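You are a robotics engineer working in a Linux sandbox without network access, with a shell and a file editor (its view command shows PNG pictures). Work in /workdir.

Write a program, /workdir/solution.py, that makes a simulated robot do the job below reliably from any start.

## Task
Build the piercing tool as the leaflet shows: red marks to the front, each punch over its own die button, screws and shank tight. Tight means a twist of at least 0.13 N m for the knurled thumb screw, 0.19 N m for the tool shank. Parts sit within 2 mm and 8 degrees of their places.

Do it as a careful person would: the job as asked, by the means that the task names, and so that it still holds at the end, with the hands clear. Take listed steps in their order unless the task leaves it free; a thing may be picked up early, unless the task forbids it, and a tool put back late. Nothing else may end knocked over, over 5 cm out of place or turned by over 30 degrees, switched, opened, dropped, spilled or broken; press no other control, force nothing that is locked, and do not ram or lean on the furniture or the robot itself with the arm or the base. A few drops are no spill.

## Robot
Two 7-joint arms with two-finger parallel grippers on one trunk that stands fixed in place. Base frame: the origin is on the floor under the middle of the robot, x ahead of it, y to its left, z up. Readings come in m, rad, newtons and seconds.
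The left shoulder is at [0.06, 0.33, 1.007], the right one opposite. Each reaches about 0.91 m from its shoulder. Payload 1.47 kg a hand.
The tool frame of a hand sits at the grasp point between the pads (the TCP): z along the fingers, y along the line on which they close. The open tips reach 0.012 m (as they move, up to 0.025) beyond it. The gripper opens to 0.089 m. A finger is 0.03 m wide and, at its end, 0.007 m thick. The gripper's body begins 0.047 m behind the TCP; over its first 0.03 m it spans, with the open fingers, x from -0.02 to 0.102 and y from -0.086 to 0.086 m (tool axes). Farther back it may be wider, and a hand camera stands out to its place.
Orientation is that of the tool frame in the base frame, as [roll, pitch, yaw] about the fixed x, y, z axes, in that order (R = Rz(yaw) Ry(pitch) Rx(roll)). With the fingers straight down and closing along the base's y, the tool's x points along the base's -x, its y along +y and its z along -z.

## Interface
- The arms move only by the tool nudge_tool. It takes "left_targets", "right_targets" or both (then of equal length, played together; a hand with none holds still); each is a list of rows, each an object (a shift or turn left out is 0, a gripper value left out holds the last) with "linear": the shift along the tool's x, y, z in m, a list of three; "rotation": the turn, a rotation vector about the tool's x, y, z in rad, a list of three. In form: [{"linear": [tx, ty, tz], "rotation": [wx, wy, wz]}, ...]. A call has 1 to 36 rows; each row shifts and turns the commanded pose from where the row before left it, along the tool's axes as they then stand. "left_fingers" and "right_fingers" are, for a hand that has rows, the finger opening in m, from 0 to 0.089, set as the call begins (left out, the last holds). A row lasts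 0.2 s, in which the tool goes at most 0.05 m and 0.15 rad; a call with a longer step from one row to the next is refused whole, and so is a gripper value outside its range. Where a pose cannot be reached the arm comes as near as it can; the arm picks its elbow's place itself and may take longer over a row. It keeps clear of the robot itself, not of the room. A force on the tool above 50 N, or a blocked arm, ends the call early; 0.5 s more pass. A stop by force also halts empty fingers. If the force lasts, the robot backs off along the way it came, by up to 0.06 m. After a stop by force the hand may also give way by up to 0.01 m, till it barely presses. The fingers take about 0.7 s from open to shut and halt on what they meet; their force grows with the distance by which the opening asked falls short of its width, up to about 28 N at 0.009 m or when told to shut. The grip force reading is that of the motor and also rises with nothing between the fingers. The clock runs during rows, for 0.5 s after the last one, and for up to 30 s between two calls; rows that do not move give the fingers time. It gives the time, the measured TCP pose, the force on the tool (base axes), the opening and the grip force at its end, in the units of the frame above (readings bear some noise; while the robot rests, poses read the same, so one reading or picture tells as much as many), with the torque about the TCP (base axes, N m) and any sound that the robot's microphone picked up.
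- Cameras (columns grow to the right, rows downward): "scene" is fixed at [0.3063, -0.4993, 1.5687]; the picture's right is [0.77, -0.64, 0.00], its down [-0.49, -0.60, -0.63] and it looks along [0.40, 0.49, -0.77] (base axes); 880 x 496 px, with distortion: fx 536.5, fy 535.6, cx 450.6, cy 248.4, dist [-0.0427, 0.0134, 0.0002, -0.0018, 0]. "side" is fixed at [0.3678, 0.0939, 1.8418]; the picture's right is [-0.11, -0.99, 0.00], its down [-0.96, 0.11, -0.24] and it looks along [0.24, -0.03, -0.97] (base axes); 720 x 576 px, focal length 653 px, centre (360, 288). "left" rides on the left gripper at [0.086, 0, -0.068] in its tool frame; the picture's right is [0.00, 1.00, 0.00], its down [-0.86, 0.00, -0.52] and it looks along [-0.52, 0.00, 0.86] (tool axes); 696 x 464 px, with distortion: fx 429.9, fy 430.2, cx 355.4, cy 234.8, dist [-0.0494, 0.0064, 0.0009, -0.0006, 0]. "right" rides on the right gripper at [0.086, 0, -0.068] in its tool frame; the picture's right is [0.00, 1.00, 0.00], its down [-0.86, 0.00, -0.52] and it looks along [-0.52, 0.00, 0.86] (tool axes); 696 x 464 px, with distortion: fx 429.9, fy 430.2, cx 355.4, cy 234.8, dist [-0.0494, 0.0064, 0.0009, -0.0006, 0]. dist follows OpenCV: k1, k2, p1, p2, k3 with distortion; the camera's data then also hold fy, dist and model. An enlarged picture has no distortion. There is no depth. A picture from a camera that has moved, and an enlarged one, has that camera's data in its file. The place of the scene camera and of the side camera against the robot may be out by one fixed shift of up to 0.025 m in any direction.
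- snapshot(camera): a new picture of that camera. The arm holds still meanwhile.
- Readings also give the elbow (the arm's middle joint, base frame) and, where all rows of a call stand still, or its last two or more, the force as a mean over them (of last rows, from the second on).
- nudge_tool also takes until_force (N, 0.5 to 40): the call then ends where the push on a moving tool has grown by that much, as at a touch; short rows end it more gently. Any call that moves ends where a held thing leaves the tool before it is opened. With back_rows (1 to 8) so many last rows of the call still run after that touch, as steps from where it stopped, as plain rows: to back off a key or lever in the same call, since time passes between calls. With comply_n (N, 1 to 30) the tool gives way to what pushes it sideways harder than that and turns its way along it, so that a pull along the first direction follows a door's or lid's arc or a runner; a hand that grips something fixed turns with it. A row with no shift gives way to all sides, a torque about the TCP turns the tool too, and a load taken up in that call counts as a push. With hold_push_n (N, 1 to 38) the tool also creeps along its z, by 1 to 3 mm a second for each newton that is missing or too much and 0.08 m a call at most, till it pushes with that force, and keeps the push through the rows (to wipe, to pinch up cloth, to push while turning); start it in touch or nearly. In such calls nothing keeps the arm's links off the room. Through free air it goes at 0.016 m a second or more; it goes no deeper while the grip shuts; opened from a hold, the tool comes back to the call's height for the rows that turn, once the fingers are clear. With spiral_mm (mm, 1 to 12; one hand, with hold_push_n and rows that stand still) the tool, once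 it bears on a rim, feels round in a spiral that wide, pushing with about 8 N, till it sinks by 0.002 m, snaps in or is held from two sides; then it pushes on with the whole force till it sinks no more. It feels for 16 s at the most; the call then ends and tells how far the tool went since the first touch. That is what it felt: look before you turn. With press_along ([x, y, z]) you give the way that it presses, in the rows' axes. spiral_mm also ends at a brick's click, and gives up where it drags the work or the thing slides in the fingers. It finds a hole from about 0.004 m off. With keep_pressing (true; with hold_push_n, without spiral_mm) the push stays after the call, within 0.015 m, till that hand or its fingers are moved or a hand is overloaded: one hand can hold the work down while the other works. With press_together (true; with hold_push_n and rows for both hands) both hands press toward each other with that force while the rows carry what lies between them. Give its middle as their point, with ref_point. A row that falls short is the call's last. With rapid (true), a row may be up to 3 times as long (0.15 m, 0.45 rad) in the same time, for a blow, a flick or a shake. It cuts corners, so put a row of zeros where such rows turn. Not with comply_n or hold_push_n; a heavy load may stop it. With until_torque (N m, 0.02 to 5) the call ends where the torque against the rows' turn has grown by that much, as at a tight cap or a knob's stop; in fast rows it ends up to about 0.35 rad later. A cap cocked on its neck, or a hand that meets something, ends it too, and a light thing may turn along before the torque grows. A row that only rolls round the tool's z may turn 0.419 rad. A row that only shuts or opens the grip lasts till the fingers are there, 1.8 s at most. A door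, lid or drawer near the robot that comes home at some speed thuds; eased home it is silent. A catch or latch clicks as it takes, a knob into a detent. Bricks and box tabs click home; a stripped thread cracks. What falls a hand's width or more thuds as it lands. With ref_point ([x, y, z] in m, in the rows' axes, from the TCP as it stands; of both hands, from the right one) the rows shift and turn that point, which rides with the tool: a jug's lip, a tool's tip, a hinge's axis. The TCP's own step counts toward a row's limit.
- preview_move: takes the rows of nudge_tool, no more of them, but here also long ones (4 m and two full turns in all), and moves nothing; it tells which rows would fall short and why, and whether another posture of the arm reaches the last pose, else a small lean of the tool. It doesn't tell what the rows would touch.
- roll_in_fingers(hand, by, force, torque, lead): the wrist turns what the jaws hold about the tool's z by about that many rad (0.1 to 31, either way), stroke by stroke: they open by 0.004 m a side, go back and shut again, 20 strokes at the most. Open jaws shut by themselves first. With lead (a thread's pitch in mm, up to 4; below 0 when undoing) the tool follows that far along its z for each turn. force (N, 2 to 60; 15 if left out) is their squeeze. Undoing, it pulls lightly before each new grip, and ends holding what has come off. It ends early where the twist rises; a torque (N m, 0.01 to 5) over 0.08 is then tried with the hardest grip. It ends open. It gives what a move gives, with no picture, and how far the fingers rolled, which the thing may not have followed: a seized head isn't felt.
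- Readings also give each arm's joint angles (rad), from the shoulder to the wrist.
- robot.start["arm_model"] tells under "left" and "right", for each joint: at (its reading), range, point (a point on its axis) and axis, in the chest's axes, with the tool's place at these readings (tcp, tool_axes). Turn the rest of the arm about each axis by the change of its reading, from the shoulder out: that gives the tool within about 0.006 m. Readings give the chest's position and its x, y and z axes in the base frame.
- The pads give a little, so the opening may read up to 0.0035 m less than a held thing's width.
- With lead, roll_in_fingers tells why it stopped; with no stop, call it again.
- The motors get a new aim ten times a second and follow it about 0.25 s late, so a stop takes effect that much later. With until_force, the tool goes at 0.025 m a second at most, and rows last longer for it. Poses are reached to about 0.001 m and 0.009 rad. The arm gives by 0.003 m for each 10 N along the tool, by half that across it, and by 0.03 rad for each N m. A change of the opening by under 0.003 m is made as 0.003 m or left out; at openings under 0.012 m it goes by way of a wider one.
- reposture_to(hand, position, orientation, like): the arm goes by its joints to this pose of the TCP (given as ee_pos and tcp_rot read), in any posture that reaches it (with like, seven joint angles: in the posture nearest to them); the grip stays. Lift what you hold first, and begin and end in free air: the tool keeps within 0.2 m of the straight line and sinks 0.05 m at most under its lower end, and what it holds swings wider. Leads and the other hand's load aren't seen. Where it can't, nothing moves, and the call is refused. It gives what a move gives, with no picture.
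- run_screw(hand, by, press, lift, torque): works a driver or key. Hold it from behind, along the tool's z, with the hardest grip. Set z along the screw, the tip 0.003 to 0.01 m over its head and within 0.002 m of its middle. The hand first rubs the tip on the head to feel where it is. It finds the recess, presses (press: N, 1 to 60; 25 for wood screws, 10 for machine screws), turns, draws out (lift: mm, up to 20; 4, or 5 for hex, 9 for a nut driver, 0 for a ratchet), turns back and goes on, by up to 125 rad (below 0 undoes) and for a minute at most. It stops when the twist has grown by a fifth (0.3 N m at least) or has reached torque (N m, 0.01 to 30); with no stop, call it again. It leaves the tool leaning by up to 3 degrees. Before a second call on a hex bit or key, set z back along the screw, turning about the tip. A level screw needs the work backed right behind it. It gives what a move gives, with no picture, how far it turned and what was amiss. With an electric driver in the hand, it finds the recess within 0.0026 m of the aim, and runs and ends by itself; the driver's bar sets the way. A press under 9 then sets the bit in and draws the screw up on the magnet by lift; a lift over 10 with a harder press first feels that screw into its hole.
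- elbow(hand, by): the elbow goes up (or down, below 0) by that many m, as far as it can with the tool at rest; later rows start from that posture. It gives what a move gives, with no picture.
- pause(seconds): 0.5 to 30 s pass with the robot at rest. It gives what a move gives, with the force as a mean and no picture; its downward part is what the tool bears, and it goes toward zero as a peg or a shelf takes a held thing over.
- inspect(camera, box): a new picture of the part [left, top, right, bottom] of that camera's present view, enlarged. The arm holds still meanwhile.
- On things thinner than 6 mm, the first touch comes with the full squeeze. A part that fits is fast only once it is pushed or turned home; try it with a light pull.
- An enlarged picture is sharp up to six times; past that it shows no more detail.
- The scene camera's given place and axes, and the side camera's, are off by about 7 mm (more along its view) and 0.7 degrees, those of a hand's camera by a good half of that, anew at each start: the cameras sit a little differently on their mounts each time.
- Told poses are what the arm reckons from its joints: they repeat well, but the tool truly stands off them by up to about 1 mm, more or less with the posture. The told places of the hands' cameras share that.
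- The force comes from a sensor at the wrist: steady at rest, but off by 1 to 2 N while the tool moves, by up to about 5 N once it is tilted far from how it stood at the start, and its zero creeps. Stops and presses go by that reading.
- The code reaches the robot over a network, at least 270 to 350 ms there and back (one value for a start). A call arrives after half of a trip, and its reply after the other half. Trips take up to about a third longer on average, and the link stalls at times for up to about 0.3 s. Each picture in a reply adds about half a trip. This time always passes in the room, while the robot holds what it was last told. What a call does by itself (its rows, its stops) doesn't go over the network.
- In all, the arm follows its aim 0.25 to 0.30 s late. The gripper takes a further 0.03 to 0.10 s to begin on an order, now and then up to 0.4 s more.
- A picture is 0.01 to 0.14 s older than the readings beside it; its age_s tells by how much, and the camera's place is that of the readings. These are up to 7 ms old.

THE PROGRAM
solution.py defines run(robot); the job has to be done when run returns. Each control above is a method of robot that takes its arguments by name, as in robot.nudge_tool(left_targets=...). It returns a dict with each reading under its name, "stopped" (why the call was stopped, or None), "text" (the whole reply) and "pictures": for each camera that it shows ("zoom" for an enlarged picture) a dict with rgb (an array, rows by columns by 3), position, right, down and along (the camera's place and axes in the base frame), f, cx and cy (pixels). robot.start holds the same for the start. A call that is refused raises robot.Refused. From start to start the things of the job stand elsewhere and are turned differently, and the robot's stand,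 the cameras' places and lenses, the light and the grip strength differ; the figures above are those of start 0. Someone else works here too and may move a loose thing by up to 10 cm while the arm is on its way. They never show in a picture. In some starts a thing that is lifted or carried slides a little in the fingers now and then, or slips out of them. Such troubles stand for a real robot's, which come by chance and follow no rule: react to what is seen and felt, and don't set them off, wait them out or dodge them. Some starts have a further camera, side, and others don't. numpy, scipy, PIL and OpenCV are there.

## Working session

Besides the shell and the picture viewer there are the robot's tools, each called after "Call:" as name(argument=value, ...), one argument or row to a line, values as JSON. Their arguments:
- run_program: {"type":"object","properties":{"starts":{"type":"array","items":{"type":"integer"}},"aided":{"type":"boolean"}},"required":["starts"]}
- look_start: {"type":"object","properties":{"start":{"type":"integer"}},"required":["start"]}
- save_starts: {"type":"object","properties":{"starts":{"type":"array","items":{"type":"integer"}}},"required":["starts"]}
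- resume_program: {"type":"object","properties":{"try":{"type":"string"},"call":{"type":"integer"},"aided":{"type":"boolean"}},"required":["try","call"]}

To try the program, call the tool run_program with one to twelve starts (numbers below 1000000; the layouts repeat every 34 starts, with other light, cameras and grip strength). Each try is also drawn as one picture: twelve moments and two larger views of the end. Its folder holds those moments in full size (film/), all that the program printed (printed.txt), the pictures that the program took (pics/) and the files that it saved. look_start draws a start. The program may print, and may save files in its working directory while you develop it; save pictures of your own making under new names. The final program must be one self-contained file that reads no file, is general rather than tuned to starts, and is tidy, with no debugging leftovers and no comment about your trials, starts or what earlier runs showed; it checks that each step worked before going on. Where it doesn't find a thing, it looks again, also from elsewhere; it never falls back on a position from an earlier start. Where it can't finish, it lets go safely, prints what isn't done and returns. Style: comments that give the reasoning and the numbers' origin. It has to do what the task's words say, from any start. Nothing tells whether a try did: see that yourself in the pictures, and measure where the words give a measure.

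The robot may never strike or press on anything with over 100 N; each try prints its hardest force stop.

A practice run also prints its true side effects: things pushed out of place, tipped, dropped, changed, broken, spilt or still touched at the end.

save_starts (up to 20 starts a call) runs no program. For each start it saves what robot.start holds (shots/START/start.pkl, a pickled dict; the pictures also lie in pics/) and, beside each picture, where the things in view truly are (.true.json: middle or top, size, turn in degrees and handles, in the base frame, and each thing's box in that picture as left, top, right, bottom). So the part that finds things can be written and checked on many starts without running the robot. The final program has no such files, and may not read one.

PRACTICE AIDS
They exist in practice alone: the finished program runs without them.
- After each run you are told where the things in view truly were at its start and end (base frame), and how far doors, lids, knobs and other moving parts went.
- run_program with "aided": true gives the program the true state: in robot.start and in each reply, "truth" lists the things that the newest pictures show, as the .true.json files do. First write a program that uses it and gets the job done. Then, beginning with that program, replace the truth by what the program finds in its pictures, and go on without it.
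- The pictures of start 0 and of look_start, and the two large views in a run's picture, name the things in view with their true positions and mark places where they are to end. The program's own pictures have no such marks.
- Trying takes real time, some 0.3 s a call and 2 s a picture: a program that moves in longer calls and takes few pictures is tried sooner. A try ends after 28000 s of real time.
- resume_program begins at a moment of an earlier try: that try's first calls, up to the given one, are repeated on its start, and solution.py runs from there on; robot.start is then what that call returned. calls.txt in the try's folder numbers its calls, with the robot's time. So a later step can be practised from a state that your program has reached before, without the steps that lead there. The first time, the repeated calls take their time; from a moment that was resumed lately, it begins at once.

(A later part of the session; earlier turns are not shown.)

```bash
cd /workdir; cat src/d_arm.py src/e_grips.py
```

```text
# ---------------------------------------------------------------- the arms
# From robot.start["arm_model"]: stretched, the wrist is 0.649 m from the shoulder;
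# it sits 0.247 m behind the TCP and 0.076 m beside the tool's axis.
STRETCH, WRIST_BACK, WRIST_ASIDE = 0.649, 0.2468, 0.076
# The elbow joint reads 0.40 rad when the arm is straight.
STRETCHED_ELBOW = 0.5
# A fence stands along the table's left edge, this far left of the base. Elbow and wrist
# bulge 0.1 m from their joints.
FENCE, BULGE = 0.52, 0.11
# Balls (x, y, z, radius) round the wrist's knuckle, the camera, and the open fingers and their links.
OUTLINE = np.array([(0, 0, -240, 70), (86, 0, -85, 35), (0, 60, -60, 40), (0, -60, -60, 40),
                    (0, 45, 10, 25), (0, -45, 10, 25)]) * MM
# A row at full pace, within the limits of 0.05 m and 0.15 rad even on a slope.
STEP, SWING = 36 * MM, 0.13
# The arm makes a small step as 1 mm or 0.009 rad or not at all, so it ends up to two
# thirds of that off its aim.
DEAD_BAND = np.repeat([0.65 * MM, 0.006], 3)


def eased(rows):
    """Shares of a way, row by row; a gentle start and end keep what is held from sliding."""
    speeds = np.ones(int(np.ceil(rows - 1e-6)))
    if rows > 1:
        speeds = np.r_[0.35, 0.7, speeds[2:], 0.7, 0.35]
    return np.cumsum(speeds) / max(speeds.sum(), 1)


def split_spin(axes):
    """Tool axes as a turn about the vertical and the lean that is left over."""
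    way = np.cross(-EZ, axes[:, 2])
    lean = unit(way) * np.arctan2(np.linalg.norm(way), -axes[2, 2])
    spin = yaw_of(turn(-lean) @ axes)
    return spin, turn(-spin * EZ) @ lean


class Arm:
    """One arm with its gripper and hand camera."""

    def __init__(self, robot, name):
        self.robot, self.name = robot, name
        start = robot.start
        model, chest = start['arm_model'][name], pose(start['chest position'], np.transpose(start['chest axes']))
        self.pivots, self.pivot_axes = carry(chest, model['point']), model['axis'] @ chest[:3, :3].T
        self.model_tool = chest @ pose(model['tcp'], np.transpose(model['tool_axes']))
        self.model_joints, self.ranges = np.array(model['at']), np.transpose(model['range'])
        self.shoulder = self.pivots[0]
        self.side = np.sign(self.shoulder[1])
        # bias: from the readings to the poses that come with pictures. load: the width of what is held.
        self.bias, self.load = np.zeros(6), None
        self.read(start)
        self.aim, self.parked = self.tool, False
        # How far off their known poses this arm has last seen things, by name: the arms disagree by about 1 mm.
        self.offsets = {}
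        self.park = pose([0.42, self.shoulder[1], 1.04], leaning(0., 15 * DEG))
        # The y of the fence; till the base is found, it may be right beside the robot.
        self.fence = abs(self.shoulder[1]) + BULGE + 20 * MM
        picture = start['pictures'][name]
        self.size = np.array(picture['rgb'].shape[1::-1])
        self.told_mount = inverse(self.tool) @ self.told_camera(picture)
        self.mount, self.lacks = self.told_mount.copy(), []
        self.wide_view = View(picture, self.tool, self.mount, self.gap)

    def read(self, reply):
        def value(key):
            return np.array(reply[f'{self.name}_{key}'])
        self.tool = changed(pose(value('ee_pos'), Rotation.from_euler('xyz', value('tcp_rot')).as_matrix()), self.bias)
        self.force, self.torque = value('wrist_force'), value('ft_torque')
        self.gap, self.joints = float(value('finger_gap')), value('joint angles')
        self.stopped = reply['stopped']

    # ---- looking

    @staticmethod
    def told_camera(picture):
        axes = np.stack([picture['right'], picture['down'], picture['along']], 1)
        return pose(picture['position'], Rotation.from_matrix(axes).as_matrix())

    def look(self, points=None, margin=8 * MM):
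        """A picture, enlarged to these points if any are given."""
        frame = None
        if points is not None:
            self.wide_view.tool = self.tool
            pixels = self.wide_view.project(points)
            near = np.linalg.norm(points - self.wide_view.camera[:3, 3], axis=1).min()
            half = np.ptp(pixels, axis=0) / 2 + margin / near * self.wide_view.focal
            share = max((2 * half / self.size).max(), 1 / 6)
            if share < 0.9:
                half = share * self.size / 2
                middle = np.clip((pixels.min(0) + pixels.max(0)) / 2, half, self.size - half)
                frame = [int(v) for v in np.r_[middle - half, middle + half]]
        reply = self.robot.inspect(camera=self.name, box=frame) if frame else self.robot.snapshot(camera=self.name)
        picture = reply['pictures']['zoom' if frame else self.name]
        # The camera's told place is steadier than the reading of the tool, and newer.
        tool = self.told_camera(picture) @ inverse(self.told_mount)
        self.lacks.append(difference(tool, self.tool) - self.bias)
        self.bias += 0.5 * np.clip(difference(self.tool, tool), -DEAD_BAND, DEAD_BAND)
        self.tool = tool
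        return View(picture, tool, self.mount, self.gap)

    def trim(self, views):
        """Make the tool poses that come with pictures agree with the readings, in these views too."""
        lack = np.median(self.lacks, axis=0)
        self.told_mount, self.bias = inverse(changed(pose(), lack)) @ self.told_mount, np.zeros(6)
        for view in views:
            view.tool = changed(view.tool, lack)

    def viewpoint(self, target, distance, swing=0.0, lean=31 * DEG):
        """The tool pose that aims the camera at target; with a lean of 31 degrees it looks straight down."""
        axes = leaning(self.bearing(target) + swing, lean)
        return pose(target - axes @ (self.mount[:3, 3] + distance * self.mount[:3, 2]), axes)

    # ---- reach

    def bearing(self, place):
        way = np.asarray(place) - self.shoulder
        return np.arctan2(way[..., 1], way[..., 0])

    def wrist(self, tools):
        """About where the wrist is at these tool poses: beside the tool's axis, on the shoulder's side."""
        z = tools[..., :3, 2]
        knuckle = tools[..., :3, 3] - WRIST_BACK * z
        return knuckle + WRIST_ASIDE * unit(np.cross(z, np.cross(self.shoulder - knuckle, z)))

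    def spare_reach(self, tools):
        """How much farther the wrist could go than these tool poses need."""
        return STRETCH - np.linalg.norm(self.wrist(tools) - self.shoulder, axis=-1)

    def fence_room(self, tools):
        """How far the wrist and the hand keep from the fence at these tool poses."""
        hand = tools[..., 1, :3] @ OUTLINE[:, :3].T + tools[..., 1, 3:] + OUTLINE[:, 3]
        return self.fence - np.maximum(hand.max(-1), self.wrist(tools)[..., 1] + BULGE)

    def twist(self, tools):
        """About what the last joint reads at these poses; it ends at 175 degrees."""
        z = tools[..., :3, 2]
        way = tools[..., :3, 3] - WRIST_BACK * z - self.shoulder
        return np.arctan2(-(way * tools[..., :3, 1]).sum(-1), (way * tools[..., :3, 0]).sum(-1))

    def kinematics(self, joints):
        """The tool's pose at these joint angles, how it moves with each of them, and the joints' places."""
        turns = turn(self.pivot_axes * (joints - self.model_joints)[:, None])
        links = pose(self.pivots - (turns @ self.pivots[..., None])[..., 0], turns)
        for number in range(1, 7):
            links[number] = links[number - 1] @ links[number]
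        tool = links[6] @ self.model_tool
        axes = (links[:, :3, :3] @ self.pivot_axes[..., None])[..., 0]
        pivots = (links[:, :3, :3] @ self.pivots[..., None])[..., 0] + links[:, :3, 3]
        return tool, np.hstack([np.cross(axes, tool[:3, 3] - pivots), axes]).T, pivots

    def rehearse(self, poses):
        """The joint angles after these poses and the worst lag behind them; None if they will not do.

        The arm follows a path with the least motion of its joints, and so does this.
        """
        joints, lag = self.joints, 0
        leftmost = max(self.fence - BULGE, self.kinematics(joints)[2][3:5, 1].max() + 5 * MM)
        for goal in list(poses) + [poses[-1]] * 2:
            for share in (0.3, 0.5, 1, 1):
                tool, jacobian, pivots = self.kinematics(joints)
                miss = np.r_[goal[:3, 3] - tool[:3, 3], turn_vector(goal[:3, :3] @ tool[:3, :3].T)]
                joints = joints + share * jacobian.T @ np.linalg.solve(jacobian @ jacobian.T + 1e-3 * np.eye(6), miss)
            lag = max(lag, np.abs(miss).max())
            if lag > 0.05 or joints[3] < STRETCHED_ELBOW or pivots[3:5, 1].max() > leftmost or np.any(
                    (joints < self.ranges[0] + 0.05) | (joints > self.ranges[1] - 0.05)):
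                return None
        return (joints, lag) if np.abs(miss).max() < 2 * MM else None

    # ---- moving

    def between(self, start, goal, sway=0.0, retreat=0.0):
        """The way to goal as a function of its share, and the rows that it takes at full pace.

        The tool turns the way round that keeps off the last joint's end. Midway it is
        tipped sideways by sway and drawn toward the shoulder by retreat.
        """
        (spin0, lean0), (spin1, lean1) = split_spin(start[:3, :3]), split_spin(goal[:3, :3])
        bearing0, bearing1 = self.bearing(start[:3, 3]), self.bearing(goal[:3, 3])
        spin = wrap(spin1 - bearing1) - wrap(spin0 - bearing0) + bearing1 - bearing0
        way, outward = goal[:3, 3] - start[:3, 3], turn(EZ * (bearing0 + bearing1) / 2)[:, 0]

        def poses(shares):
            shares, bulge = shares[:, None], np.sin(np.pi * shares)[:, None]
            axes = turn((spin0 + shares * spin) * EZ) @ turn(lean0 + shares * (lean1 - lean0))
            return pose(start[:3, 3] + shares * way - retreat * bulge * outward,
                        turn(sway * bulge * outward) @ axes @ leaning(0., 0.))
        tenths = poses(np.linspace(0, 1, 11))
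        steps = inverse(tenths[:-1]) @ tenths[1:]
        return poses, 10 * max(np.linalg.norm(steps[:, :3, 3], axis=1).max() / STEP,
                               np.linalg.norm(turn_vector(steps[:, :3, :3]), axis=1).max() / SWING)

    def path(self, start, goal, pace=1.0):
        poses, rows = self.between(start, goal)
        return list(poses(eased(rows / pace)))

    def path_over(self, goal, relief, points, *detour):
        """Up, across and down to goal, no higher than these points of the tool need to clear the relief."""
        poses, rows = self.between(self.aim, goal, *detour)
        shares = np.r_[0, eased(rows)]
        close = np.interp(np.arange(3 * len(shares) - 2) / 3, np.arange(len(shares)), shares)
        checked, path = poses(close), poses(shares)
        least = checked[:, 2, 3] + relief.rise(checked, points, 12) + 12 * MM
        heights = np.maximum(path[:, 2, 3], ndimage.maximum_filter1d(least, 5, mode='nearest')[::3])
        # No dips, and no slope that a row cannot take.
        heights = np.minimum(np.maximum.accumulate(heights), np.maximum.accumulate(heights[::-1])[::-1])
        count = np.arange(len(heights))
        path[:, 2, 3] = (heights - 0.8 * STEP * np.abs(count - count[:, None])).max(1)
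        return self.path(self.aim, path[0]) + list(path[1:]) + self.path(path[-1], goal)

    def route(self, goal, relief, points, sink=0.0):
        """A path over the relief that leaves the arm in a plain posture, fit to sink that far; or None.

        At a lean of about 45 degrees the hand is in line with the forearm. Passing close
        by that spins the wrist, which then lags or ends up flipped, at a cost in reach;
        a sway on the way keeps clear of it or picks the side to pass on.
        """
        best, least = None, np.inf
        for retreat, sway in product((0, 0.06, 0.14), np.array([0, -8, 8, -16, 16, -24, 24, -34, 34]) * DEG):
            if least < 0.6 + 20 * retreat:
                break
            path = self.path_over(goal, relief, points, sway, retreat) + [goal]
            joints, lag = self.rehearse(path + self.path(goal, shifted(goal, -EZ * sink))) or (np.zeros(7), np.inf)
            flipped = max(-joints[5], 0) * abs(joints[4])
            cost = 0.2 * (joints[2] ** 2 + joints[4] ** 2) + flipped + 150 * lag + abs(sway)
            if cost < least:
                best, least = path, cost
        return best

    def follow(self, poses, fingers=None, **options):
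        """Run through these poses. Returns why the move ended early, if it did."""
        if fingers is not None:
            options[self.name + '_fingers'] = float(np.clip(fingers, 0, OPEN))
        for first in range(0, len(poses), 36):
            rows = []
            for goal in poses[first:first + 36]:
                step = inverse(self.aim) @ goal
                rows.append({'linear': step[:3, 3].tolist(),
                             'rotation': turn_vector(step[:3, :3]).tolist()})
                self.aim = goal
            self.read(self.robot.nudge_tool(**{self.name + '_targets': rows}, **options))
            # Rows are relative, so the aim is only a belief, which each reading improves.
            lack = 0.6 * difference(self.tool, self.aim) * (not self.stopped)
            self.aim = changed(self.tool, np.clip(lack, -DEAD_BAND, DEAD_BAND))
            if self.load and self.gap < self.load - 4 * MM:
                self.load = None
                raise Trouble('it slipped out of the fingers')
            if self.stopped:
                break
        return self.stopped

    def move(self, goal, pace=1.0, **options):
        """Go straight to goal; a last row that stands still lets the arm catch up."""
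        return self.follow(self.path(self.aim, goal, pace) + [goal], **options)

    def lift(self, height, **options):
        return self.move(shifted(self.aim, EZ * height), **options)

    def settle(self, goal, points, within, is_free):
        """Bring these points of the tool over their places at goal, more closely than the dead band.

        Where in the band a longer move ends is a matter of chance, so the tool steps
        aside, where it is free to, and comes back till the readings are right.
        """
        self.move(goal)
        for attempt in range(12):
            miss = np.abs(carry(self.tool, points) - carry(goal, points))
            if np.hypot(*miss[:, :2].T).max() < within * (1 + attempt / 6) and miss[:, 2].mean() < 1.5 * MM:
                break
            aside = shifted(goal, turn(2.4 * attempt * EZ) @ [7 * MM, 0, 5 * MM])
            self.follow([aside if is_free(aside) else goal, goal, goal])

    def set_fingers(self, gap):
        return self.follow([self.aim], fingers=gap)

    def straighten(self):
        """Go to the parking pose by the joints, into the plain posture with the elbow up."""
        self.read(self.robot.reposture_to(
            hand=self.name, position=self.park[:3, 3].tolist(),
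            orientation=Rotation.from_matrix(self.park[:3, :3]).as_euler('xyz').tolist(),
            like=[-0.15, -0.6, 0, 2.4, 0, 1, 0]))
        self.aim, self.parked = self.park, True

    def tidy(self):
        """Undo the sideways drift of the elbow, which every move adds to."""
        if self.parked and np.abs(self.joints[[0, 2, 4]]).max() > 0.6:
            self.straighten()
        elif abs(self.joints[2]) > 0.4 and self.joints[1] > 0.3:
            self.read(self.robot.elbow(hand=self.name, by=0.3))


# ---------------------------------------------------------------- grips
AZIMUTHS = np.arange(0, 360, 10) * DEG
ROUND = len(AZIMUTHS)
# tool: the hand's pose in the part's frame. costs: for that pose turned about the part's z to each azimuth.
Grip = namedtuple('Grip', 'tool width costs')
ANY_WAY = np.ones(ROUND, bool)
# With the pads on a plate's long sides; on a button's round side, or one of them flat on its flat.
ACROSS = np.abs(wrap(AZIMUTHS, np.pi)) < DEG
OFF_THE_FLAT = ACROSS | (np.abs(wrap(AZIMUTHS, np.pi)) > 45 * DEG)


def grips(width, top, depths, suits=ANY_WAY, leans=range(0, 55, 5), offsets=(0,), frame=pose()):
    """Ways to hold a part, with measures in mm and degrees.

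    The base stands at the very end of an upright hand's reach, so the hand leans about
    the line on which the fingers close; a corner of the pads is then their lowest point.
    depths: of that corner below the top. suits: the azimuths that do. offsets: along x.
    """
    result = []
    for lean, depth, offset in product(np.multiply(leans, DEG), depths, offsets):
        # The place on the pad's tip edge that has the middle of the contact over it.
        inward = np.clip(depth / (3 * abs(np.sin(lean)) + 1e-6), 4, 15)
        edge = np.array([np.copysign(15 - inward, -lean) * MM, 0, tip_reach(width * MM)])
        place, axes = np.array([offset, 0, top - depth + inward * abs(np.sin(lean))]) * MM, leaning(0., lean)
        # Deep, upright grips near the middle hold best; leaning back, the camera sees little of the place.
        cost = (0.4 * (lean / (30 * DEG)) ** 2 + 3 * (1 - depth / max(depths)) + ((offset - offsets[0]) / 15) ** 2
                + 1.0 * (lean < 0))
        result.append(Grip(frame @ pose(place - axes @ edge, axes), width * MM, np.where(suits, cost, np.inf)))
    return result


def plate_grips(width, height, depths):
    return grips(width, height, depths, ACROSS, range(-20, 50, 5), sorted(range(-24, 25, 6), key=abs))


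def side_grips(width, heights, depths, suits=ANY_WAY):
    """Ways to take a round part that lies on its side: at these heights along it, that far past its axis.

    To stand it up the hand turns by 90 degrees, from as far back as its camera allows
    to as far forward as its wrist does, or the other way.
    """
    return [grip for way in (-1, 1) for grip in grips(
        width, 0, depths, suits, (-40, -35, -30, 0, 25, 50, 55, 60), np.multiply(heights, way),
        pose(axes=turn(-way * 90 * DEG * EY)))]


# ---------------------------------------------------------------- the job's parts

class Thing:
    """Something on the table; frame is None till it has been found."""

    def __init__(self, name, shape):
        self.name, self.shape, self.frame = name, shape, None

    @property
    def solids(self):
        return [] if self.frame is None else [solid.moved(self.frame) for solid in self.shape.solids]

    @property
    def middle(self):
        return carry(self.frame, self.shape.middle)


class Part(Thing):
    """A part of the tool, with measures in mm.

    seat: where on the base it is put. guide: the name of the thing that it is lined up
    with. entry: how far above the seat it first meets something. drop: how far above the
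    seat it may be let go, to slide home. turns: in how many ways round it fits.
    thread: how far it is then screwed down, and twist: how tightly (N m).
    """

    def __init__(self, name, shape, grips, seat, guide, entry, drop, turns=1, side_grips=(), thread=0, twist=0):
        super().__init__(name, shape)
        self.grips, self.side_grips, self.turns = grips, list(side_grips), turns
        self.seat, self.guide, self.twist = at_mm(*seat), guide, twist
        self.entry, self.drop, self.thread = entry * MM, drop * MM, thread * MM
        self.is_plate = name not in TRAY_PLACES
        self.on_tray, self.fallen, self.seated, self.done = not self.is_plate, False, False, False
        # The tilt at which it lies when fallen: a punch rests on its head's rim and its tip.
        self.lies = 85 if shape in PUNCHES.values() else 90
        # The tilts and rolls that it may come to rest at: on either end, unless these are alike, or
        # on its side. A button may lie any way round; a punch lies on a flat.
        rolls = range(0, 360, 30) if shape.lines else (90, 210, 330) if turns == 1 else [0]
        self.rests = [(0, 0)] + [(180, 0)] * (shape not in (DOWEL, SPRING)) + [(self.lies, roll) for roll in rolls]
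        # Spots where it seemed to be, but the fingers met nothing.
        self.ghosts = []
        # The points that must be over their places when it goes in: its axis, or a plate's ends.
        self.leading = np.outer([-0.4, 0.4], EX) * np.ptp(shape.hull[:, 0]) * self.is_plate

    def posture(self, tilt=0, roll=0):
        """Its pose on level ground when it is rolled about its axis and tipped over, in degrees."""
        frame = pose(axes=turn(tilt * DEG * EY) @ turn(roll * DEG * EZ))
        lowest = carry(frame, self.shape.skin)[:, 2].min()
        return shifted(frame, -np.r_[carry(frame, self.shape.middle)[:2] * (tilt > 0), lowest])

    @property
    def stands(self):
        """Whether it can stand by itself, which a pin with a head cannot."""
        return self.shape.solids[0].distance(EZ * MM) < 0


def leaflet_steps():
    """The parts in the order of the leaflet's steps 2 to 12."""
    sides = ('left', 'right')
    return [
        *[Part(f'{side} dowel pin', DOWEL, grips(8, 47, (22, 16)), (*at, -12), 'base', 12, 2, ROUND,
               side_grips(8, (30, 36, 42), [2.8])) for side, at in zip(sides, DOWEL_HOLES)],
        Part('packing plate', PACKING, plate_grips(56, 6, (10, 7.5, 4.5)), (0, 0, 0), 'base', 35, 6),
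        Part('die plate', DIE, plate_grips(56, 13, (14, 11.5, 9)), (0, 0, 6), 'base', 29, 3),
        *[Part(f'{kind} die button', BUTTONS[kind], grips(17, 13, (7, 5.5), OFF_THE_FLAT), (x, 0, 6), 'die plate',
               13, 9, 1, side_grips(17, (6.5, 10.5, 14), (7.5, 5.5), OFF_THE_FLAT)) for kind, x in STATIONS.items()],
        Part('stripper plate', STRIPPER, plate_grips(56, 12, (11, 8.5)), (0, 0, 19), 'base', 16, 2),
        *[Part(f'{side} thumb screw', SCREW, grips(20, 52, (15, 12, 9)), (*at, 0), 'stripper plate', 31, 10, ROUND,
               side_grips(20, (44, 48), (8, 5)), thread=5, twist=0.13) for side, at in zip(sides, SCREW_HOLES)],
        *[Part(f'{side} die spring', SPRING, grips(26, 56, (32, 24)), (x, 0, 0), 'base', PILLAR_HEIGHT, 45, ROUND,
               side_grips(26, (34, 44), (11, 7))) for side, x in zip(sides, PILLARS)],
        Part('punch holder', HOLDER, plate_grips(46, 12, (13, 10)) + grips(10, 34, (20, 16)), (0, 0, 56), 'base', 44, 3),
        *[Part(f'{kind} punch', PUNCHES[kind], grips(16, 52, (12, 9, 6.5)), (x, 0, 24), 'punch holder', 44, 20, turns,
               side_grips(16, (48, 51), (6.5, 4.5))) for (kind, x), turns in zip(STATIONS.items(), (ROUND, 4, 2, 1))],
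        Part('backing plate', BACKING, plate_grips(36, 8, (12, 9, 7)), (0, 0, 76), 'base', 24, 2, 2),
        Part('tool shank', SHANK, grips(25, 42, (30, 22)), (0, 0, 90), 'base', 5, 0, ROUND,
             side_grips(25, (24, 32), (11, 7)), thread=6, twist=0.19)]
```

```bash
cd /workdir; cat src/g_plans.py
```

```text
# ---------------------------------------------------------------- planning
# On each side, the fingers come down past a part with this much room, and let go by that much.
ROOM, RELEASE = 4 * MM, 2.5 * MM
# The cost of a hand that clears its surroundings sideways by no more than so many mm.
TIGHTNESS = {7: 0, 4: 0.5, 2: 2, 1: 6}
# A part is set down on the way if that saves more than this.
DETOUR = 6
# How far a part may slide down in the fingers and still be held.
SLIDE = 20 * MM
# The turn that finishes a threaded part; no stroke is shorter.
LAST_STROKE = 45 * DEG
# For pushing: the shut hand, its fingertips, and the axes that it may have.
SHUT_HAND = hand_points(0)
FINGERTIPS = np.vstack([solid.surface(3 * MM) for solid in finger_solids(0)[:6]])
POKING = leaning(AZIMUTHS[::3, None], np.array([-35, -20, 0, 20, 35, 45, 53]) * DEG).reshape(-1, 3, 3)

# tool: the hand's pose in the part's frame. drop: how far above the place the hand has to stop.
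Carry = namedtuple('Carry', 'cost arm tool width place drop')
# way: the hand's shifts, step by step. end: where that should leave the part.
Push = namedtuple('Push', 'cost arm tool way end')
Stroke = namedtuple('Stroke', 'cost arm tool width angle')


def cheapest(plans):
    return min((plan for plan in plans if np.isfinite(plan.cost)), key=lambda plan: plan.cost, default=None)


def strain(arm, tools, rise=0.1):
    """The cost of tool poses for an arm's last joint, for its reach there and that much higher, and for the fence."""
    spare = np.minimum(arm.spare_reach(tools), arm.spare_reach(shifted(tools, EZ * rise)))
    twist, room = np.abs(arm.twist(tools)), arm.fence_room(tools)
    cost = (np.maximum(35 * MM - np.array([spare, room]), 0) ** 2).sum(0) / (14 * MM) ** 2 + (twist / (100 * DEG)) ** 4
    return np.where((spare > 4 * MM) & (room > 0) & (twist < 158 * DEG) & (tools[..., 2, 2] < -0.4), cost, np.inf)


def crowding(relief, tools, points, allowed=0.0):
    """The cost of tool poses for want of room, and how far they must stay above their places."""
    costs, rises = np.full(len(tools), np.inf), np.zeros(len(tools))
    left = np.arange(len(tools))
    for clearance, tightness in TIGHTNESS.items():
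        rise = np.maximum(relief.rise(tools[left], points, clearance) + 0.9 * MM, 0)
        cost = np.where(rise <= allowed, tightness + rise / (6 * MM), np.inf)
        better = cost < costs[left]
        costs[left[better]], rises[left[better]] = cost[better], rise[better]
        left = left[costs[left] > tightness]
    return costs, rises


class Planner:
    """Ways to move one part, with all else as it stands.

    Costs come as arrays by arm, azimuth and grip. held: the grip that a hand has on it now.
    """

    def __init__(self, arms, scene, part, held=None):
        self.arms, self.scene, self.part, self.relief = arms, scene, part, scene.relief(part)
        self.held, self.upright = held, tilt_of(part.frame) < 30 * DEG
        tools, widths, costs = zip(*part.grips + part.side_grips * (not self.upright) + [held] * bool(held))
        self.tools = pose(axes=turn(np.outer(AZIMUTHS, EZ)))[:, None] @ np.array(tools)
        self.widths, self.costs = np.array(widths), np.transpose(costs)
        # Turning a part that fits several ways round is stepping through the azimuths. A profile
        # is kept the way round that it came, as long as that is known.
        price = 4 if 1 < part.turns < ROUND and not (part.is_plate or part.fallen) else 0.2
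        self.steps = {step: price * (step > 0) for step in range(0, ROUND, ROUND // part.turns)}

    def holding(self, frame, room=ROOM, drop=0.0, rise=None, every=1):
        """For the part at that pose: the costs of every so many grips, and how far it must stay above."""
        tools, suited = frame @ self.tools, np.isfinite(self.costs) & (np.arange(len(self.widths)) % every == 0)
        costs, rises = np.full((2,) + suited.shape, np.inf), np.zeros(suited.shape)
        # Unless told otherwise, it has to be lifted over the pillars.
        rise = rise or self.scene.base.frame[2, 3] + (PILLAR_HEIGHT + 12) * MM + SLIDE - frame[2, 3]
        costs[:, suited] = [strain(arm, tools[suited], rise) for arm in self.arms]
        for width in np.unique(self.widths[np.isfinite(costs).any((0, 1))]):
            chosen = np.isfinite(costs).any(0) & (self.widths == width)
            crowded, rises[chosen] = crowding(self.relief, tools[chosen], hand_points(width, width + 2 * room), drop)
            costs[:, chosen] += crowded
        return costs, rises

    def any_turn(self, putting):
        return np.min([np.roll(putting, -step, 1) + price for step, price in self.steps.items()], 0)

    def carry(self, taking, place, putting, rises):
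        """The best single grip, given the costs at both ends."""
        plans = []
        for step, price in self.steps.items():
            total = self.costs + taking + np.roll(putting, -step, 1) + price
            arm, row, column = np.unravel_index(total.argmin(), total.shape)
            turned = place._replace(frame=place.frame @ at_mm(yaw=AZIMUTHS[step]))
            plans.append(Carry(total.min(), self.arms[arm], self.tools[row, column], self.widths[column],
                               turned, rises[(row + step) % ROUND, column]))
        return min(plans, key=lambda plan: plan.cost)

    def next_move(self, regrip=False):
        """The plan for the part's next move. regrip: the grip that it is held by will not do for the seat."""
        seat = self.scene.seat_of(self.part)
        seating, rises = self.holding(seat.frame, RELEASE, seat.drop)
        if self.held:
            taking = np.full(seating.shape, np.inf)
            taking[[bool(arm.load) for arm in self.arms], 0, -1] = 0
            seating[..., -1] += np.inf if regrip else 0
        else:
            taking = self.holding(self.part.frame)[0]
        # Only a button's top shows well how it is turned, so it is stood up and looked at first.
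        unread = self.part.shape.lines and not self.upright
        plans = [self.carry(taking, seat, seating + (np.inf if unread else 0), rises)]
        # No detour can do better than the cheapest grips at both ends.
        if plans[0].cost < min((self.costs + seating).min() + taking.min(), seating.min() + 3) + DETOUR:
            return plans[0]
        if np.isfinite(taking).any():
            stops = [(place, *self.holding(place.frame, ROOM, place.drop)) for place in self.resting_places()]
            # What is still to come after each stop, by way of one more stop at the most.
            onward = self.any_turn(seating)
            for _ in range(2):
                rest = [DETOUR + np.where(rises > 0, np.inf, self.costs + costs + onward).min()
                        for _, costs, rises in stops]
                onward = np.min([onward] + [self.any_turn(stop[1]) + cost for stop, cost in zip(stops, rest)], 0)
            plans += [self.carry(taking, place, costs + min(cost, 100 if self.held else np.inf), rises)
                      for (place, costs, rises), cost in zip(stops, rest)]
        # A plate is pushed first if that makes it so much easier to take.
        at_once = 2 * (self.costs + taking).min() if cheapest(plans) else np.inf
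        if self.part.is_plate and not self.held and at_once > 2.5 * DETOUR:
            plans = [push for push in self.first_pushes() if push.cost < at_once] or plans
        if cheapest(plans) is None:
            raise Trouble('no hand can get at it')
        return cheapest(plans)

    def resting_places(self):
        """Places to leave the part for a new grip: upright, or on its side if it has fallen."""
        part = self.part
        if part.stands:
            # A squat part stays upright after a short drop.
            drop = 7 * MM if part.shape.middle[2] < 7 * MM and not self.upright else 0
            yield from self.free_spots(pose(), np.arange(0, 360 / part.turns, 15 if part.is_plate else 30), drop)
        else:
            yield self.scene.tray_place(part)
        if not self.upright and not part.is_plate:
            roll = np.arctan2(part.frame[2, 1], -part.frame[2, 0]) / DEG * (abs(part.frame[2, 2]) < 0.7)
            yield from self.free_spots(part.posture(part.lies, roll), range(0, 360, 30), 4 * MM)

    def free_spots(self, posture, yaws, drop):
        """Free, level places near the robot, on the table or for a plate on rails: a few for each yaw."""
        scene, part = self.scene, self.part
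        supports = [scene.things['rack'], scene.things['stand']] * part.is_plate
        support = Relief([solid for thing in supports for solid in thing.solids], scene.table)
        others = scene.relief(part, *supports)
        points = np.unique(carry(posture, part.shape.skin) * [1, 1, 0], axis=0)
        # A part that can roll is left well inside the table's edge.
        front, left = scene.base.frame[:2, 3] + [(10 if part.is_plate else 65) * MM - FRONT_EDGE, FENCE - 30 * MM]
        spots = np.array(list(product(np.arange(front, front + 0.2, 0.01), np.arange(left - 0.9, left, 0.01), [0])))
        for yaw in np.multiply(yaws, DEG):
            places = pose(spots, turn(yaw * EZ))
            corners = spots[:, None] + carry(at_mm(yaw=yaw) @ posture, part.shape.hull)
            places = places[(corners[..., 0].min(1) > front) & (corners[..., 1].max(1) < left)]
            places = places[others.rise(places, points, 12 if part.is_plate else 35) < scene.table + MM]
            # It lies firmly if each of its outer quarters is borne at the same height.
            places[:, 2, 3] = support.rise(places, points, 4)
            for signs in product((-1, 1), repeat=2):
                quarter = (points[:, :2] * signs > 0.3 * points[:, :2].max(0)).all(1)
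                places = places[support.rise(places, points[quarter], 0) > -MM] if part.is_plate else places
            # The nearest ones for the left arm, for both, and for the right.
            for y in (0.35, 0.2, 0.05, -0.25):
                if len(places):
                    place = places[np.linalg.norm(places[:, :2, 3] - [0.2, y], axis=1).argmin()]
                    places = places[np.linalg.norm(places[:, :3, 3] - place[:3, 3], axis=1) > 0.05]
                    yield Place(place @ posture, None, 0.0, drop)

    def pokes(self, frame, point, ahead):
        """The few best ways to stand the shut fingertips just outside a plate's side, at that point of its top edge."""
        tips = FINGERTIPS @ np.swapaxes(POKING, 1, 2)
        tools = []
        for height in (self.scene.table + 3 * MM, point[2] - 4.5 * MM):
            rise = height - tips[..., 2].min(1)
            lead = np.where(tips[..., 2] + rise[:, None] < point[2] + 2 * MM, tips @ ahead, -np.inf).argmax(1)
            place = point - 5 * MM * ahead - tips[np.arange(len(tips)), lead]
            tools.append(pose(np.c_[place[:, :2], rise], POKING))
        tools = np.concatenate(tools)
        # A low, upright finger pushes best.
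        costs = (np.array([strain(arm, tools) for arm in self.arms]) + 3 + 2 * tools[:, 2, 2]
                 + 2 * (np.arange(len(tools)) >= len(POKING)) + (tools[:, 2, 0] < 0))
        chosen = np.isfinite(costs).any(0)
        around = Relief([solid.moved(frame) for solid in self.part.shape.solids], 0.0)
        costs[:, chosen] += np.maximum(*[crowding(relief, tools[chosen], SHUT_HAND)[0] for relief in (self.relief, around)])
        best = np.column_stack(np.unravel_index(costs.argsort(None)[:4], costs.shape))
        return [(costs[arm, tool], self.arms[arm], tools[tool]) for arm, tool in best if np.isfinite(costs[arm, tool])]

    def pushes(self, frame):
        """Ways to slide a plate from that pose, with the shut fingertips against one of its sides.

        Friction under it resists turning as if it acted at about 0.7 of the way to the
        corners. So a push at a point of the plate moves it along an arc.
        """
        body, table = self.part.shape.solids[0], self.scene.table
        points, floor = body.surface(6 * MM), on_floor(frame, table)
        sunk = max(self.relief.rise(frame, points, 0), 0)
        limits = self.scene.base.frame[:2, 3] + [-0.17, FENCE - 60 * MM]
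        for heading, share in product(np.arange(4) * 90 * DEG, (-0.75, -0.4, 0, 0.4, 0.75)):
            ahead, aside = turn(heading * EZ)[:, :2].T
            contact = (share * aside - ahead + 2 * EZ) * body.half
            pokes = self.pokes(frame, carry(frame, contact), floor[:3, :3] @ ahead)
            for force in [ahead + slant * aside for slant in (-0.25, 0, 0.25) if pokes]:
                spin = np.cross(contact, force)[2] / (0.7 * np.hypot(*body.half[:2])) ** 2
                scale = 10 * MM / np.linalg.norm(force + spin * np.cross(EZ, contact))
                step, frames = floor @ pose(scale * force, turn(scale * spin * EZ)) @ inverse(floor), [frame]
                while len(frames) < 14 and abs(len(frames) * scale * spin) < 70 * DEG:
                    moved = step @ frames[-1]
                    # A leaning plate rides up on what it leans on; any higher step stops it.
                    rise = self.relief.rise(moved, points, 1) - sunk
                    if rise > 4.5 * MM or moved[0, 3] < limits[0] or moved[1, 3] > max(limits[1], frame[1, 3]):
                        break
                    frames.append(shifted(moved, EZ * max(rise, 0)))
                way = np.array([carry(moved, contact) - carry(frame, contact) for moved in frames]) * [1, 1, 0]
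                way[1:] += 5 * MM * floor[:3, :3] @ ahead
                costs = []
                for cost, arm, tool in pokes:
                    hands = pose(tool[:3, 3] + way, tool[:3, :3])
                    costs.append(cost + np.maximum.accumulate(
                        strain(arm, hands) + crowding(self.relief, hands, SHUT_HAND)[0]))
                for count in range(2, len(frames), 2):
                    cost, (_, arm, tool) = min(zip(np.array(costs)[:, count], pokes), key=lambda pair: pair[0])
                    # Pushed off what it leans on, it falls flat.
                    flat = on_floor(frames[count], table)
                    end = flat if self.relief.rise(flat, points, 0) < MM else frames[count]
                    if np.isfinite(cost):
                        yield Push(DETOUR + cost / 2 + 0.2 * count, arm, inverse(frame) @ tool, way[:count + 1], end)

    def first_pushes(self):
        """Pushes that leave the plate where it can be taken, at once or after two more at the most."""
        grips = self.tools[np.isfinite(self.costs)][::5]

        def promise(chain):
            tools = chain[2] @ grips
            return chain[0] - 100 * max(np.minimum(arm.spare_reach(tools), arm.fence_room(tools)).max()
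                                        for arm in self.arms)
        # A chain is its cost, its first push and the pose that it ends at; of those that end alike, one is kept.
        chains, seen = [(0, None, self.part.frame)], set()
        for _ in range(3):
            longer = sorted(((cost + push.cost, first or push, push.end) for cost, first, frame in chains
                             for push in self.pushes(frame)), key=lambda chain: -chain[0])
            cells = {tuple(np.rint([*chain[2][:2, 3] / (15 * MM), yaw_of(chain[2]) / (10 * DEG)])): chain
                     for chain in longer}
            chains = [chain for cell, chain in cells.items() if cell not in seen]
            seen.update(cells)
            plans = [first._replace(cost=DETOUR + cost + 2 * (self.costs + self.holding(frame, every=5)[0]).min())
                     for cost, first, frame in chains]
            if cheapest(plans):
                break
            chains = sorted(chains, key=promise)[:20]
        return plans

    def touch(self):
        """The arm, and its pose in the part's frame, that stand the shut fingertips' edge on the part's top."""
        axes = leaning(AZIMUTHS[3:16, None], np.arange(20, 55, 5) * DEG)
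        tools = pose(2 * self.part.shape.middle * EZ - axes @ [-15.5 * MM, 0, tip_reach(0) + 0.5 * MM], axes)
        poses = shifted(self.part.frame @ tools, EZ * 3 * MM).reshape(-1, 4, 4)
        # A hand that is there already is preferred. It needs room to turn a step either way.
        costs = [strain(arm, poses) + 3 * arm.parked + np.linalg.norm((poses - arm.aim)[:, :3, :3], axis=(1, 2))
                 for arm in self.arms] + crowding(self.relief, poses, SHUT_HAND)[0]
        costs = ndimage.maximum_filter1d(costs.reshape((2,) + axes.shape[:2]), 3, axis=1)
        arm, row, column = np.unravel_index(costs.argmin(), costs.shape)
        if np.isinf(costs.min()):
            raise Trouble('no hand has room to press it')
        return self.arms[arm], tools[row, column]

    def stroke(self, seat):
        """The best way to turn a threaded part clockwise, right down to its seat."""
        steps = np.arange(ROUND // 2 + 1)
        costs = 0.5 * self.costs + self.holding(seat, rise=35 * MM)[0]
        # A stroke is as good as the worst of its poses, and short ones cost time.
        total = np.maximum.accumulate([np.roll(costs, step, 1) for step in steps])[1:]
        total += 12 / AZIMUTHS[steps[1:], None, None, None]
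        total[AZIMUTHS[steps[1:]] < LAST_STROKE] = np.inf
        step, arm, row, column = np.unravel_index(total.argmin(), total.shape)
        if np.isinf(total.min()):
            raise Trouble('no hand has room to turn it')
        return Stroke(total.min(), self.arms[arm], self.tools[row, column], self.widths[column], AZIMUTHS[step + 1])
```

```bash
cd /workdir; cat src/f_scene.py
```

```text
# ---------------------------------------------------------------- the scene
# Where a part is to be put: as in Part, and with no guide for a bare spot.
Place = namedtuple('Place', 'frame guide entry drop')
Match = namedtuple('Match', 'score frame')
# A plate may lean on a rail with a long side or with one end; its top is about 10 mm over its origin.
LEANS = [turned_about(pose(), EZ * 10 * MM, lean * DEG) for lean in (0 * EX, 22 * EX, -22 * EX, 11 * EY, -11 * EY)]
# The table's front edge is this far before the base's middle.
FRONT_EDGE = 0.225
# What lies against a wall may seem to be in it, by less than one of these shifts.
NUDGES = pose(3 * MM * np.array([EX, -EX, EY, -EY]))
# The doubt about what stands flat on the table.
ON_TABLE = (0.01, 0.01, 1e-5, 1e-5, 1e-5, 0.1)


class Scene:
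    """What is known of the table and of the things on it."""

    def __init__(self):
        self.parts = leaflet_steps()
        fixtures = [Thing(*named) for named in (('base', BASE), ('tray', TRAY), ('rack', RACK),
                                                ('stand', STAND), ('leaflet', LEAFLET))]
        self.things = {thing.name: thing for thing in fixtures + self.parts}
        self.base = self.things['base']
        # Till the base has told the table's height, the usual one of a bench serves.
        self.table = 0.74

    def solids(self, *without):
        return [solid for thing in self.things.values() if thing not in without for solid in thing.solids]

    def screens(self, *without):
        """What blocks the view: the solids, a little lower, so that parts flush with them still show."""
        return [Solid(solid.frame, solid.half - EZ * 1.5 * MM, solid.round) for solid in self.solids(*without)]

    def relief(self, *without):
        return Relief(self.solids(*without), self.table)

    def skyline(self, *without):
        """The relief to travel over, as if the tallest loose thing could be anywhere."""
        # That is a spring on the tray; before the survey, reckon with the pillars' height.
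        known = self.things['tray'].frame is not None
        floor = TRAY_HEIGHT + 56 if known else BASE_HEIGHT + PILLAR_HEIGHT
        return Relief(self.solids(*without), self.table + floor * MM)

    def is_on_table(self, point):
        """Whether a point is over the table and before the leaflet."""
        ahead, left = point[:2] - self.base.frame[:2, 3]
        leaflet = self.things['leaflet']
        return ahead > -FRONT_EDGE and left < FENCE and all(
            solid.distance(point) > 15 * MM for solid in leaflet.solids)

    def seat_of(self, part):
        """Where a part belongs, going by the thing that it is lined up with."""
        guide = self.things[part.guide]
        frame = guide.frame @ (part.seat if guide is self.base else inverse(guide.seat) @ part.seat)
        return Place(frame, guide, part.entry, part.drop)

    def tray_place(self, part):
        tray, place = self.things['tray'], TRAY_PLACES[part.name]
        return Place(tray.frame @ at_mm(*place), tray, -place[2] * MM, -place[2] * MM / 2)

    def places(self, part):
        """Its seat, and its place on the tray if it has one."""
        on_tray = not part.is_plate and self.things['tray'].frame is not None
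        return [self.seat_of(part)] + ([self.tray_place(part)] if on_tray else [])

    def is_seated(self, part):
        """Whether a part's frame is at its seat, or down the thread from there, as nearly as pictures can tell."""
        step = difference(self.seat_of(part).frame, part.frame)
        return (np.hypot(*step[:2]) < 3 * MM and -part.thread - 3 * MM < step[2] < 3 * MM
                and tilt_of(part.frame) < 4 * DEG and abs(wrap(step[5], 2 * np.pi / part.turns)) < 15 * DEG)

    def settled(self, part, frame):
        """A small part's pose, with what a picture tells poorly taken from the hole or the ground that bears it."""
        for place in self.places(part):
            x, y, z = carry(inverse(place.frame), carry(frame, part.shape.middle)) - part.shape.middle
            if np.hypot(x, y) < 3 * MM and z < place.entry - 3 * MM and tilt_of(frame) < 8 * DEG:
                return place.frame @ pose([x, y, max(z, -part.thread)])
        rise = self.relief(part).rise(NUDGES @ frame, part.shape.skin, 0).min()
        return shifted(frame, EZ * rise * (abs(rise) < 2.5 * MM))

    def candidates(self, views, plans, shape, doubt, hidden_by=(), guesses=(), starts=(pose(),)):
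        """Poses of a shape that the pictures bear out, the best first, each with its likeness."""
        yaws = np.arange(-180, 0 if shape.mark is None else 180, 4)
        guesses = [*guesses] + [frame for plan in plans for frame in matches([plan], shape, yaws, 3)]
        frames = [fit(views, shape, frame @ start, SEARCH, doubt, hidden_by).frame
                  for frame, start in product(guesses, starts)]
        return sorted((Match(likeness(views, shape, frame, hidden_by), frame) for frame in frames),
                      key=lambda match: -match.score)

    def find_base(self, views):
        for lift in (0, -0.03, 0.03):
            plan = Plan(views, self.table + BASE_HEIGHT * MM + lift)
            score, frame = self.candidates(views, [plan], BASE, LEVEL)[0]
            if score > 0.5:
                self.base.frame = frame
                return True
        return False

    def find_plates(self, views, plates):
        """Give each plate the place that suits it best, and no place to two of them."""
        # Their tops are about 13 mm above the table, or 27 mm on the rails.
        plans = [Plan(views, self.table + height * MM) for height in (13, 27)]
        found = [(score, frame, plate) for plate in plates for score, frame in
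                 self.candidates(views, plans, plate.shape, (0.01,) * 3 + (0.3, 0.15, 0.1), starts=LEANS)]
        for plate in plates:
            plate.frame = None
        for score, frame, plate in sorted(found, key=lambda match: -match[0]):
            taken = any(apart(frame, part.frame)[0] < 30 * MM for part in self.parts if part.frame is not None)
            if plate.frame is None and score > 0.35 and not taken:
                plate.frame = frame

    def find_tray(self, views):
        """Find the tray, and with it the small parts that still wait on it."""
        tray = self.things['tray']
        plan = Plan(views, self.table + TRAY_HEIGHT * MM)
        score, frame = self.candidates(views, [plan], TRAY, ON_TABLE)[0]
        if score < 0.5:
            return

        def springs_show(way):
            tops = carry(way, np.array([np.add(place, (10, 0, 54)) * MM for name, place in TRAY_PLACES.items()
                                        if 'spring' in name]))
            return sum((hues(view.colours(tops))[:, WARM] * view.sees(tops)).sum() for view in views)
        # Its outline is the same both ways round; the yellow springs tell the rear.
        tray.frame = max((frame, frame @ at_mm(yaw=np.pi)),
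                         key=springs_show if tray.frame is None else lambda way: -apart(way, tray.frame)[1])
        for part in self.parts:
            if part.on_tray:
                part.frame = self.tray_place(part).frame

    def find_fixtures(self, views):
        """Find the things that the hands only have to keep clear of."""
        plates = [solid for part in self.parts for solid in part.solids]
        plan = Plan(views, self.table + 6 * MM)
        # Plates may hide most of the rack; the packing plate waits on its front end.
        packing = self.things['packing plate'].frame
        guesses = [] if packing is None else [on_floor(packing, self.table) @ at_mm(y=128)]
        self.things['rack'].frame = self.candidates(views, [plan], RACK, ON_TABLE, plates, guesses,
                                                    [at_mm(x) for x in (0, -5, 5)])[0].frame
        backing = self.things['backing plate'].frame
        if backing is not None:
            under = on_floor(backing, self.table)
            self.things['stand'].frame = fit(views, STAND, under, SEARCH, np.divide(ON_TABLE, 3), plates).frame
        feet = matches([plan], LEAFLET, np.arange(-130, -50, 1.5), 5)
        self.things['leaflet'].frame = next((foot for foot in feet if foot[0, 3] > self.base.frame[0, 3]), None)

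    def expected(self, part):
        """Poses that a part may well have: where it was, in its seat or stuck on the way in, or on the tray."""
        frames = [shifted(place.frame, EZ * height) for place in self.places(part)
                  for height in np.arange(-part.thread, place.entry + MM, 5 * MM)]
        return frames + [part.frame] * (part.frame is not None)

    def rate(self, views, part, guesses, blurs):
        """Fit a part from each guess. Returns scores and poses, the best first.

        What floats, or is sunk in other things, scores less, unless the part is expected there.
        So does what is partly out of the pictures, or where the part was felt for in vain.
        """
        relief, hidden, expected = self.relief(part), self.screens(part), np.array(self.expected(part))
        doubt = (0.01,) * 3 + (0.2,) * 3 if part.is_plate else (5 * MM, 5 * MM, 1.5 * MM, 0.05, 0.05, 0.2)
        rated = []
        for guess in guesses:
            frame = fit(views, part.shape, guess, blurs, spread_about(guess, part.shape.middle, doubt), hidden).frame
            amiss = abs(relief.rise(NUDGES @ frame, part.shape.skin, 0)).min()
            if tilt_of(frame) < 15 * DEG and np.linalg.norm(expected[:, :3, 3] - frame[:3, 3], axis=1).min() < 4 * MM:
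                amiss = 0
            score = likeness(views, part.shape, frame, hidden, lenience=0.5 if part.is_plate else 0.15)
            score *= min(1, 0.15 + np.mean([view.sees(carry(frame, part.shape.face)) for view in views]))
            ghosts = sum(np.linalg.norm(carry(frame, part.shape.middle) - spot) < 10 * MM for spot in part.ghosts)
            rated.append(Match(score - np.clip(50 * amiss - 0.15, 0, 0.35) - 0.12 * ghosts, frame))
        return sorted(rated, key=lambda match: -match.score)

    def suspects(self, view, part):
        """Where one wide picture suggests that a moved or fallen part may be, the likeliest first."""
        guesses, relief = [], self.relief(part)
        if part.is_plate:
            # On the table, on rails, on the base or across the pins.
            for height in (13, 27, 40, 60):
                found = matches([Plan([view], self.table + height * MM)], part.shape, np.arange(0, 360, 4), 3)
                guesses += [frame @ lean for frame, lean in product(found, LEANS)]
        else:
            for tilt in (part.lies, 0 if part.stands else 180):
                # Its plainest outline is that of its body or head: the sides if it lies, else the top.
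                posture, lying = part.posture(tilt), tilt == part.lies
                heights = carry(posture, part.shape.solids[0].surface(np.inf))[:, 2]
                level = heights.mean() if lying else heights.max()
                guesses += matches([Plan([view], level, relief, self.solids(part))], part.shape,
                                   np.arange(0, 360, 7.5 if lying else 90), 40, shifted(posture, -EZ * level))
        guesses = [frame for frame in guesses if self.is_on_table(carry(frame, part.shape.middle))]
        spots = []
        for score, frame in self.rate([view], part, guesses + self.expected(part), SEARCH):
            middle = carry(frame, part.shape.middle)
            if score > 0.25 and all(np.linalg.norm(middle - spot) > 25 * MM for spot in spots):
                spots.append(middle)
                yield frame

    def identify(self, views, part, suspect):
        """The score and the pose of a part at or near a suspect in close views, however it lies or stands."""
        middle = carry(suspect, part.shape.middle)
        guesses = [suspect] + [frame for frame in self.expected(part) if apart(frame, suspect)[0] < 20 * MM]
        if part.is_plate:
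            guesses += [suspect @ lean for lean in LEANS[1:]]
        else:
            ground = carry(suspect, part.shape.skin)[:, 2].min()
            plans = [Plan([view], ground + 8 * MM, None, self.screens(part), middle[:2]) for view in views]
            for tilt, roll in part.rests:
                yaws = np.arange(0, 360, 6) if tilt % 180 else np.arange(0, 360 / part.turns, 12)
                guesses += matches(plans, part.shape, yaws, 3, shifted(part.posture(tilt, roll), -EZ * 8 * MM))
        return self.rate(views, part, guesses, SEARCH[2:] if part.is_plate else REFINE)[0]
```

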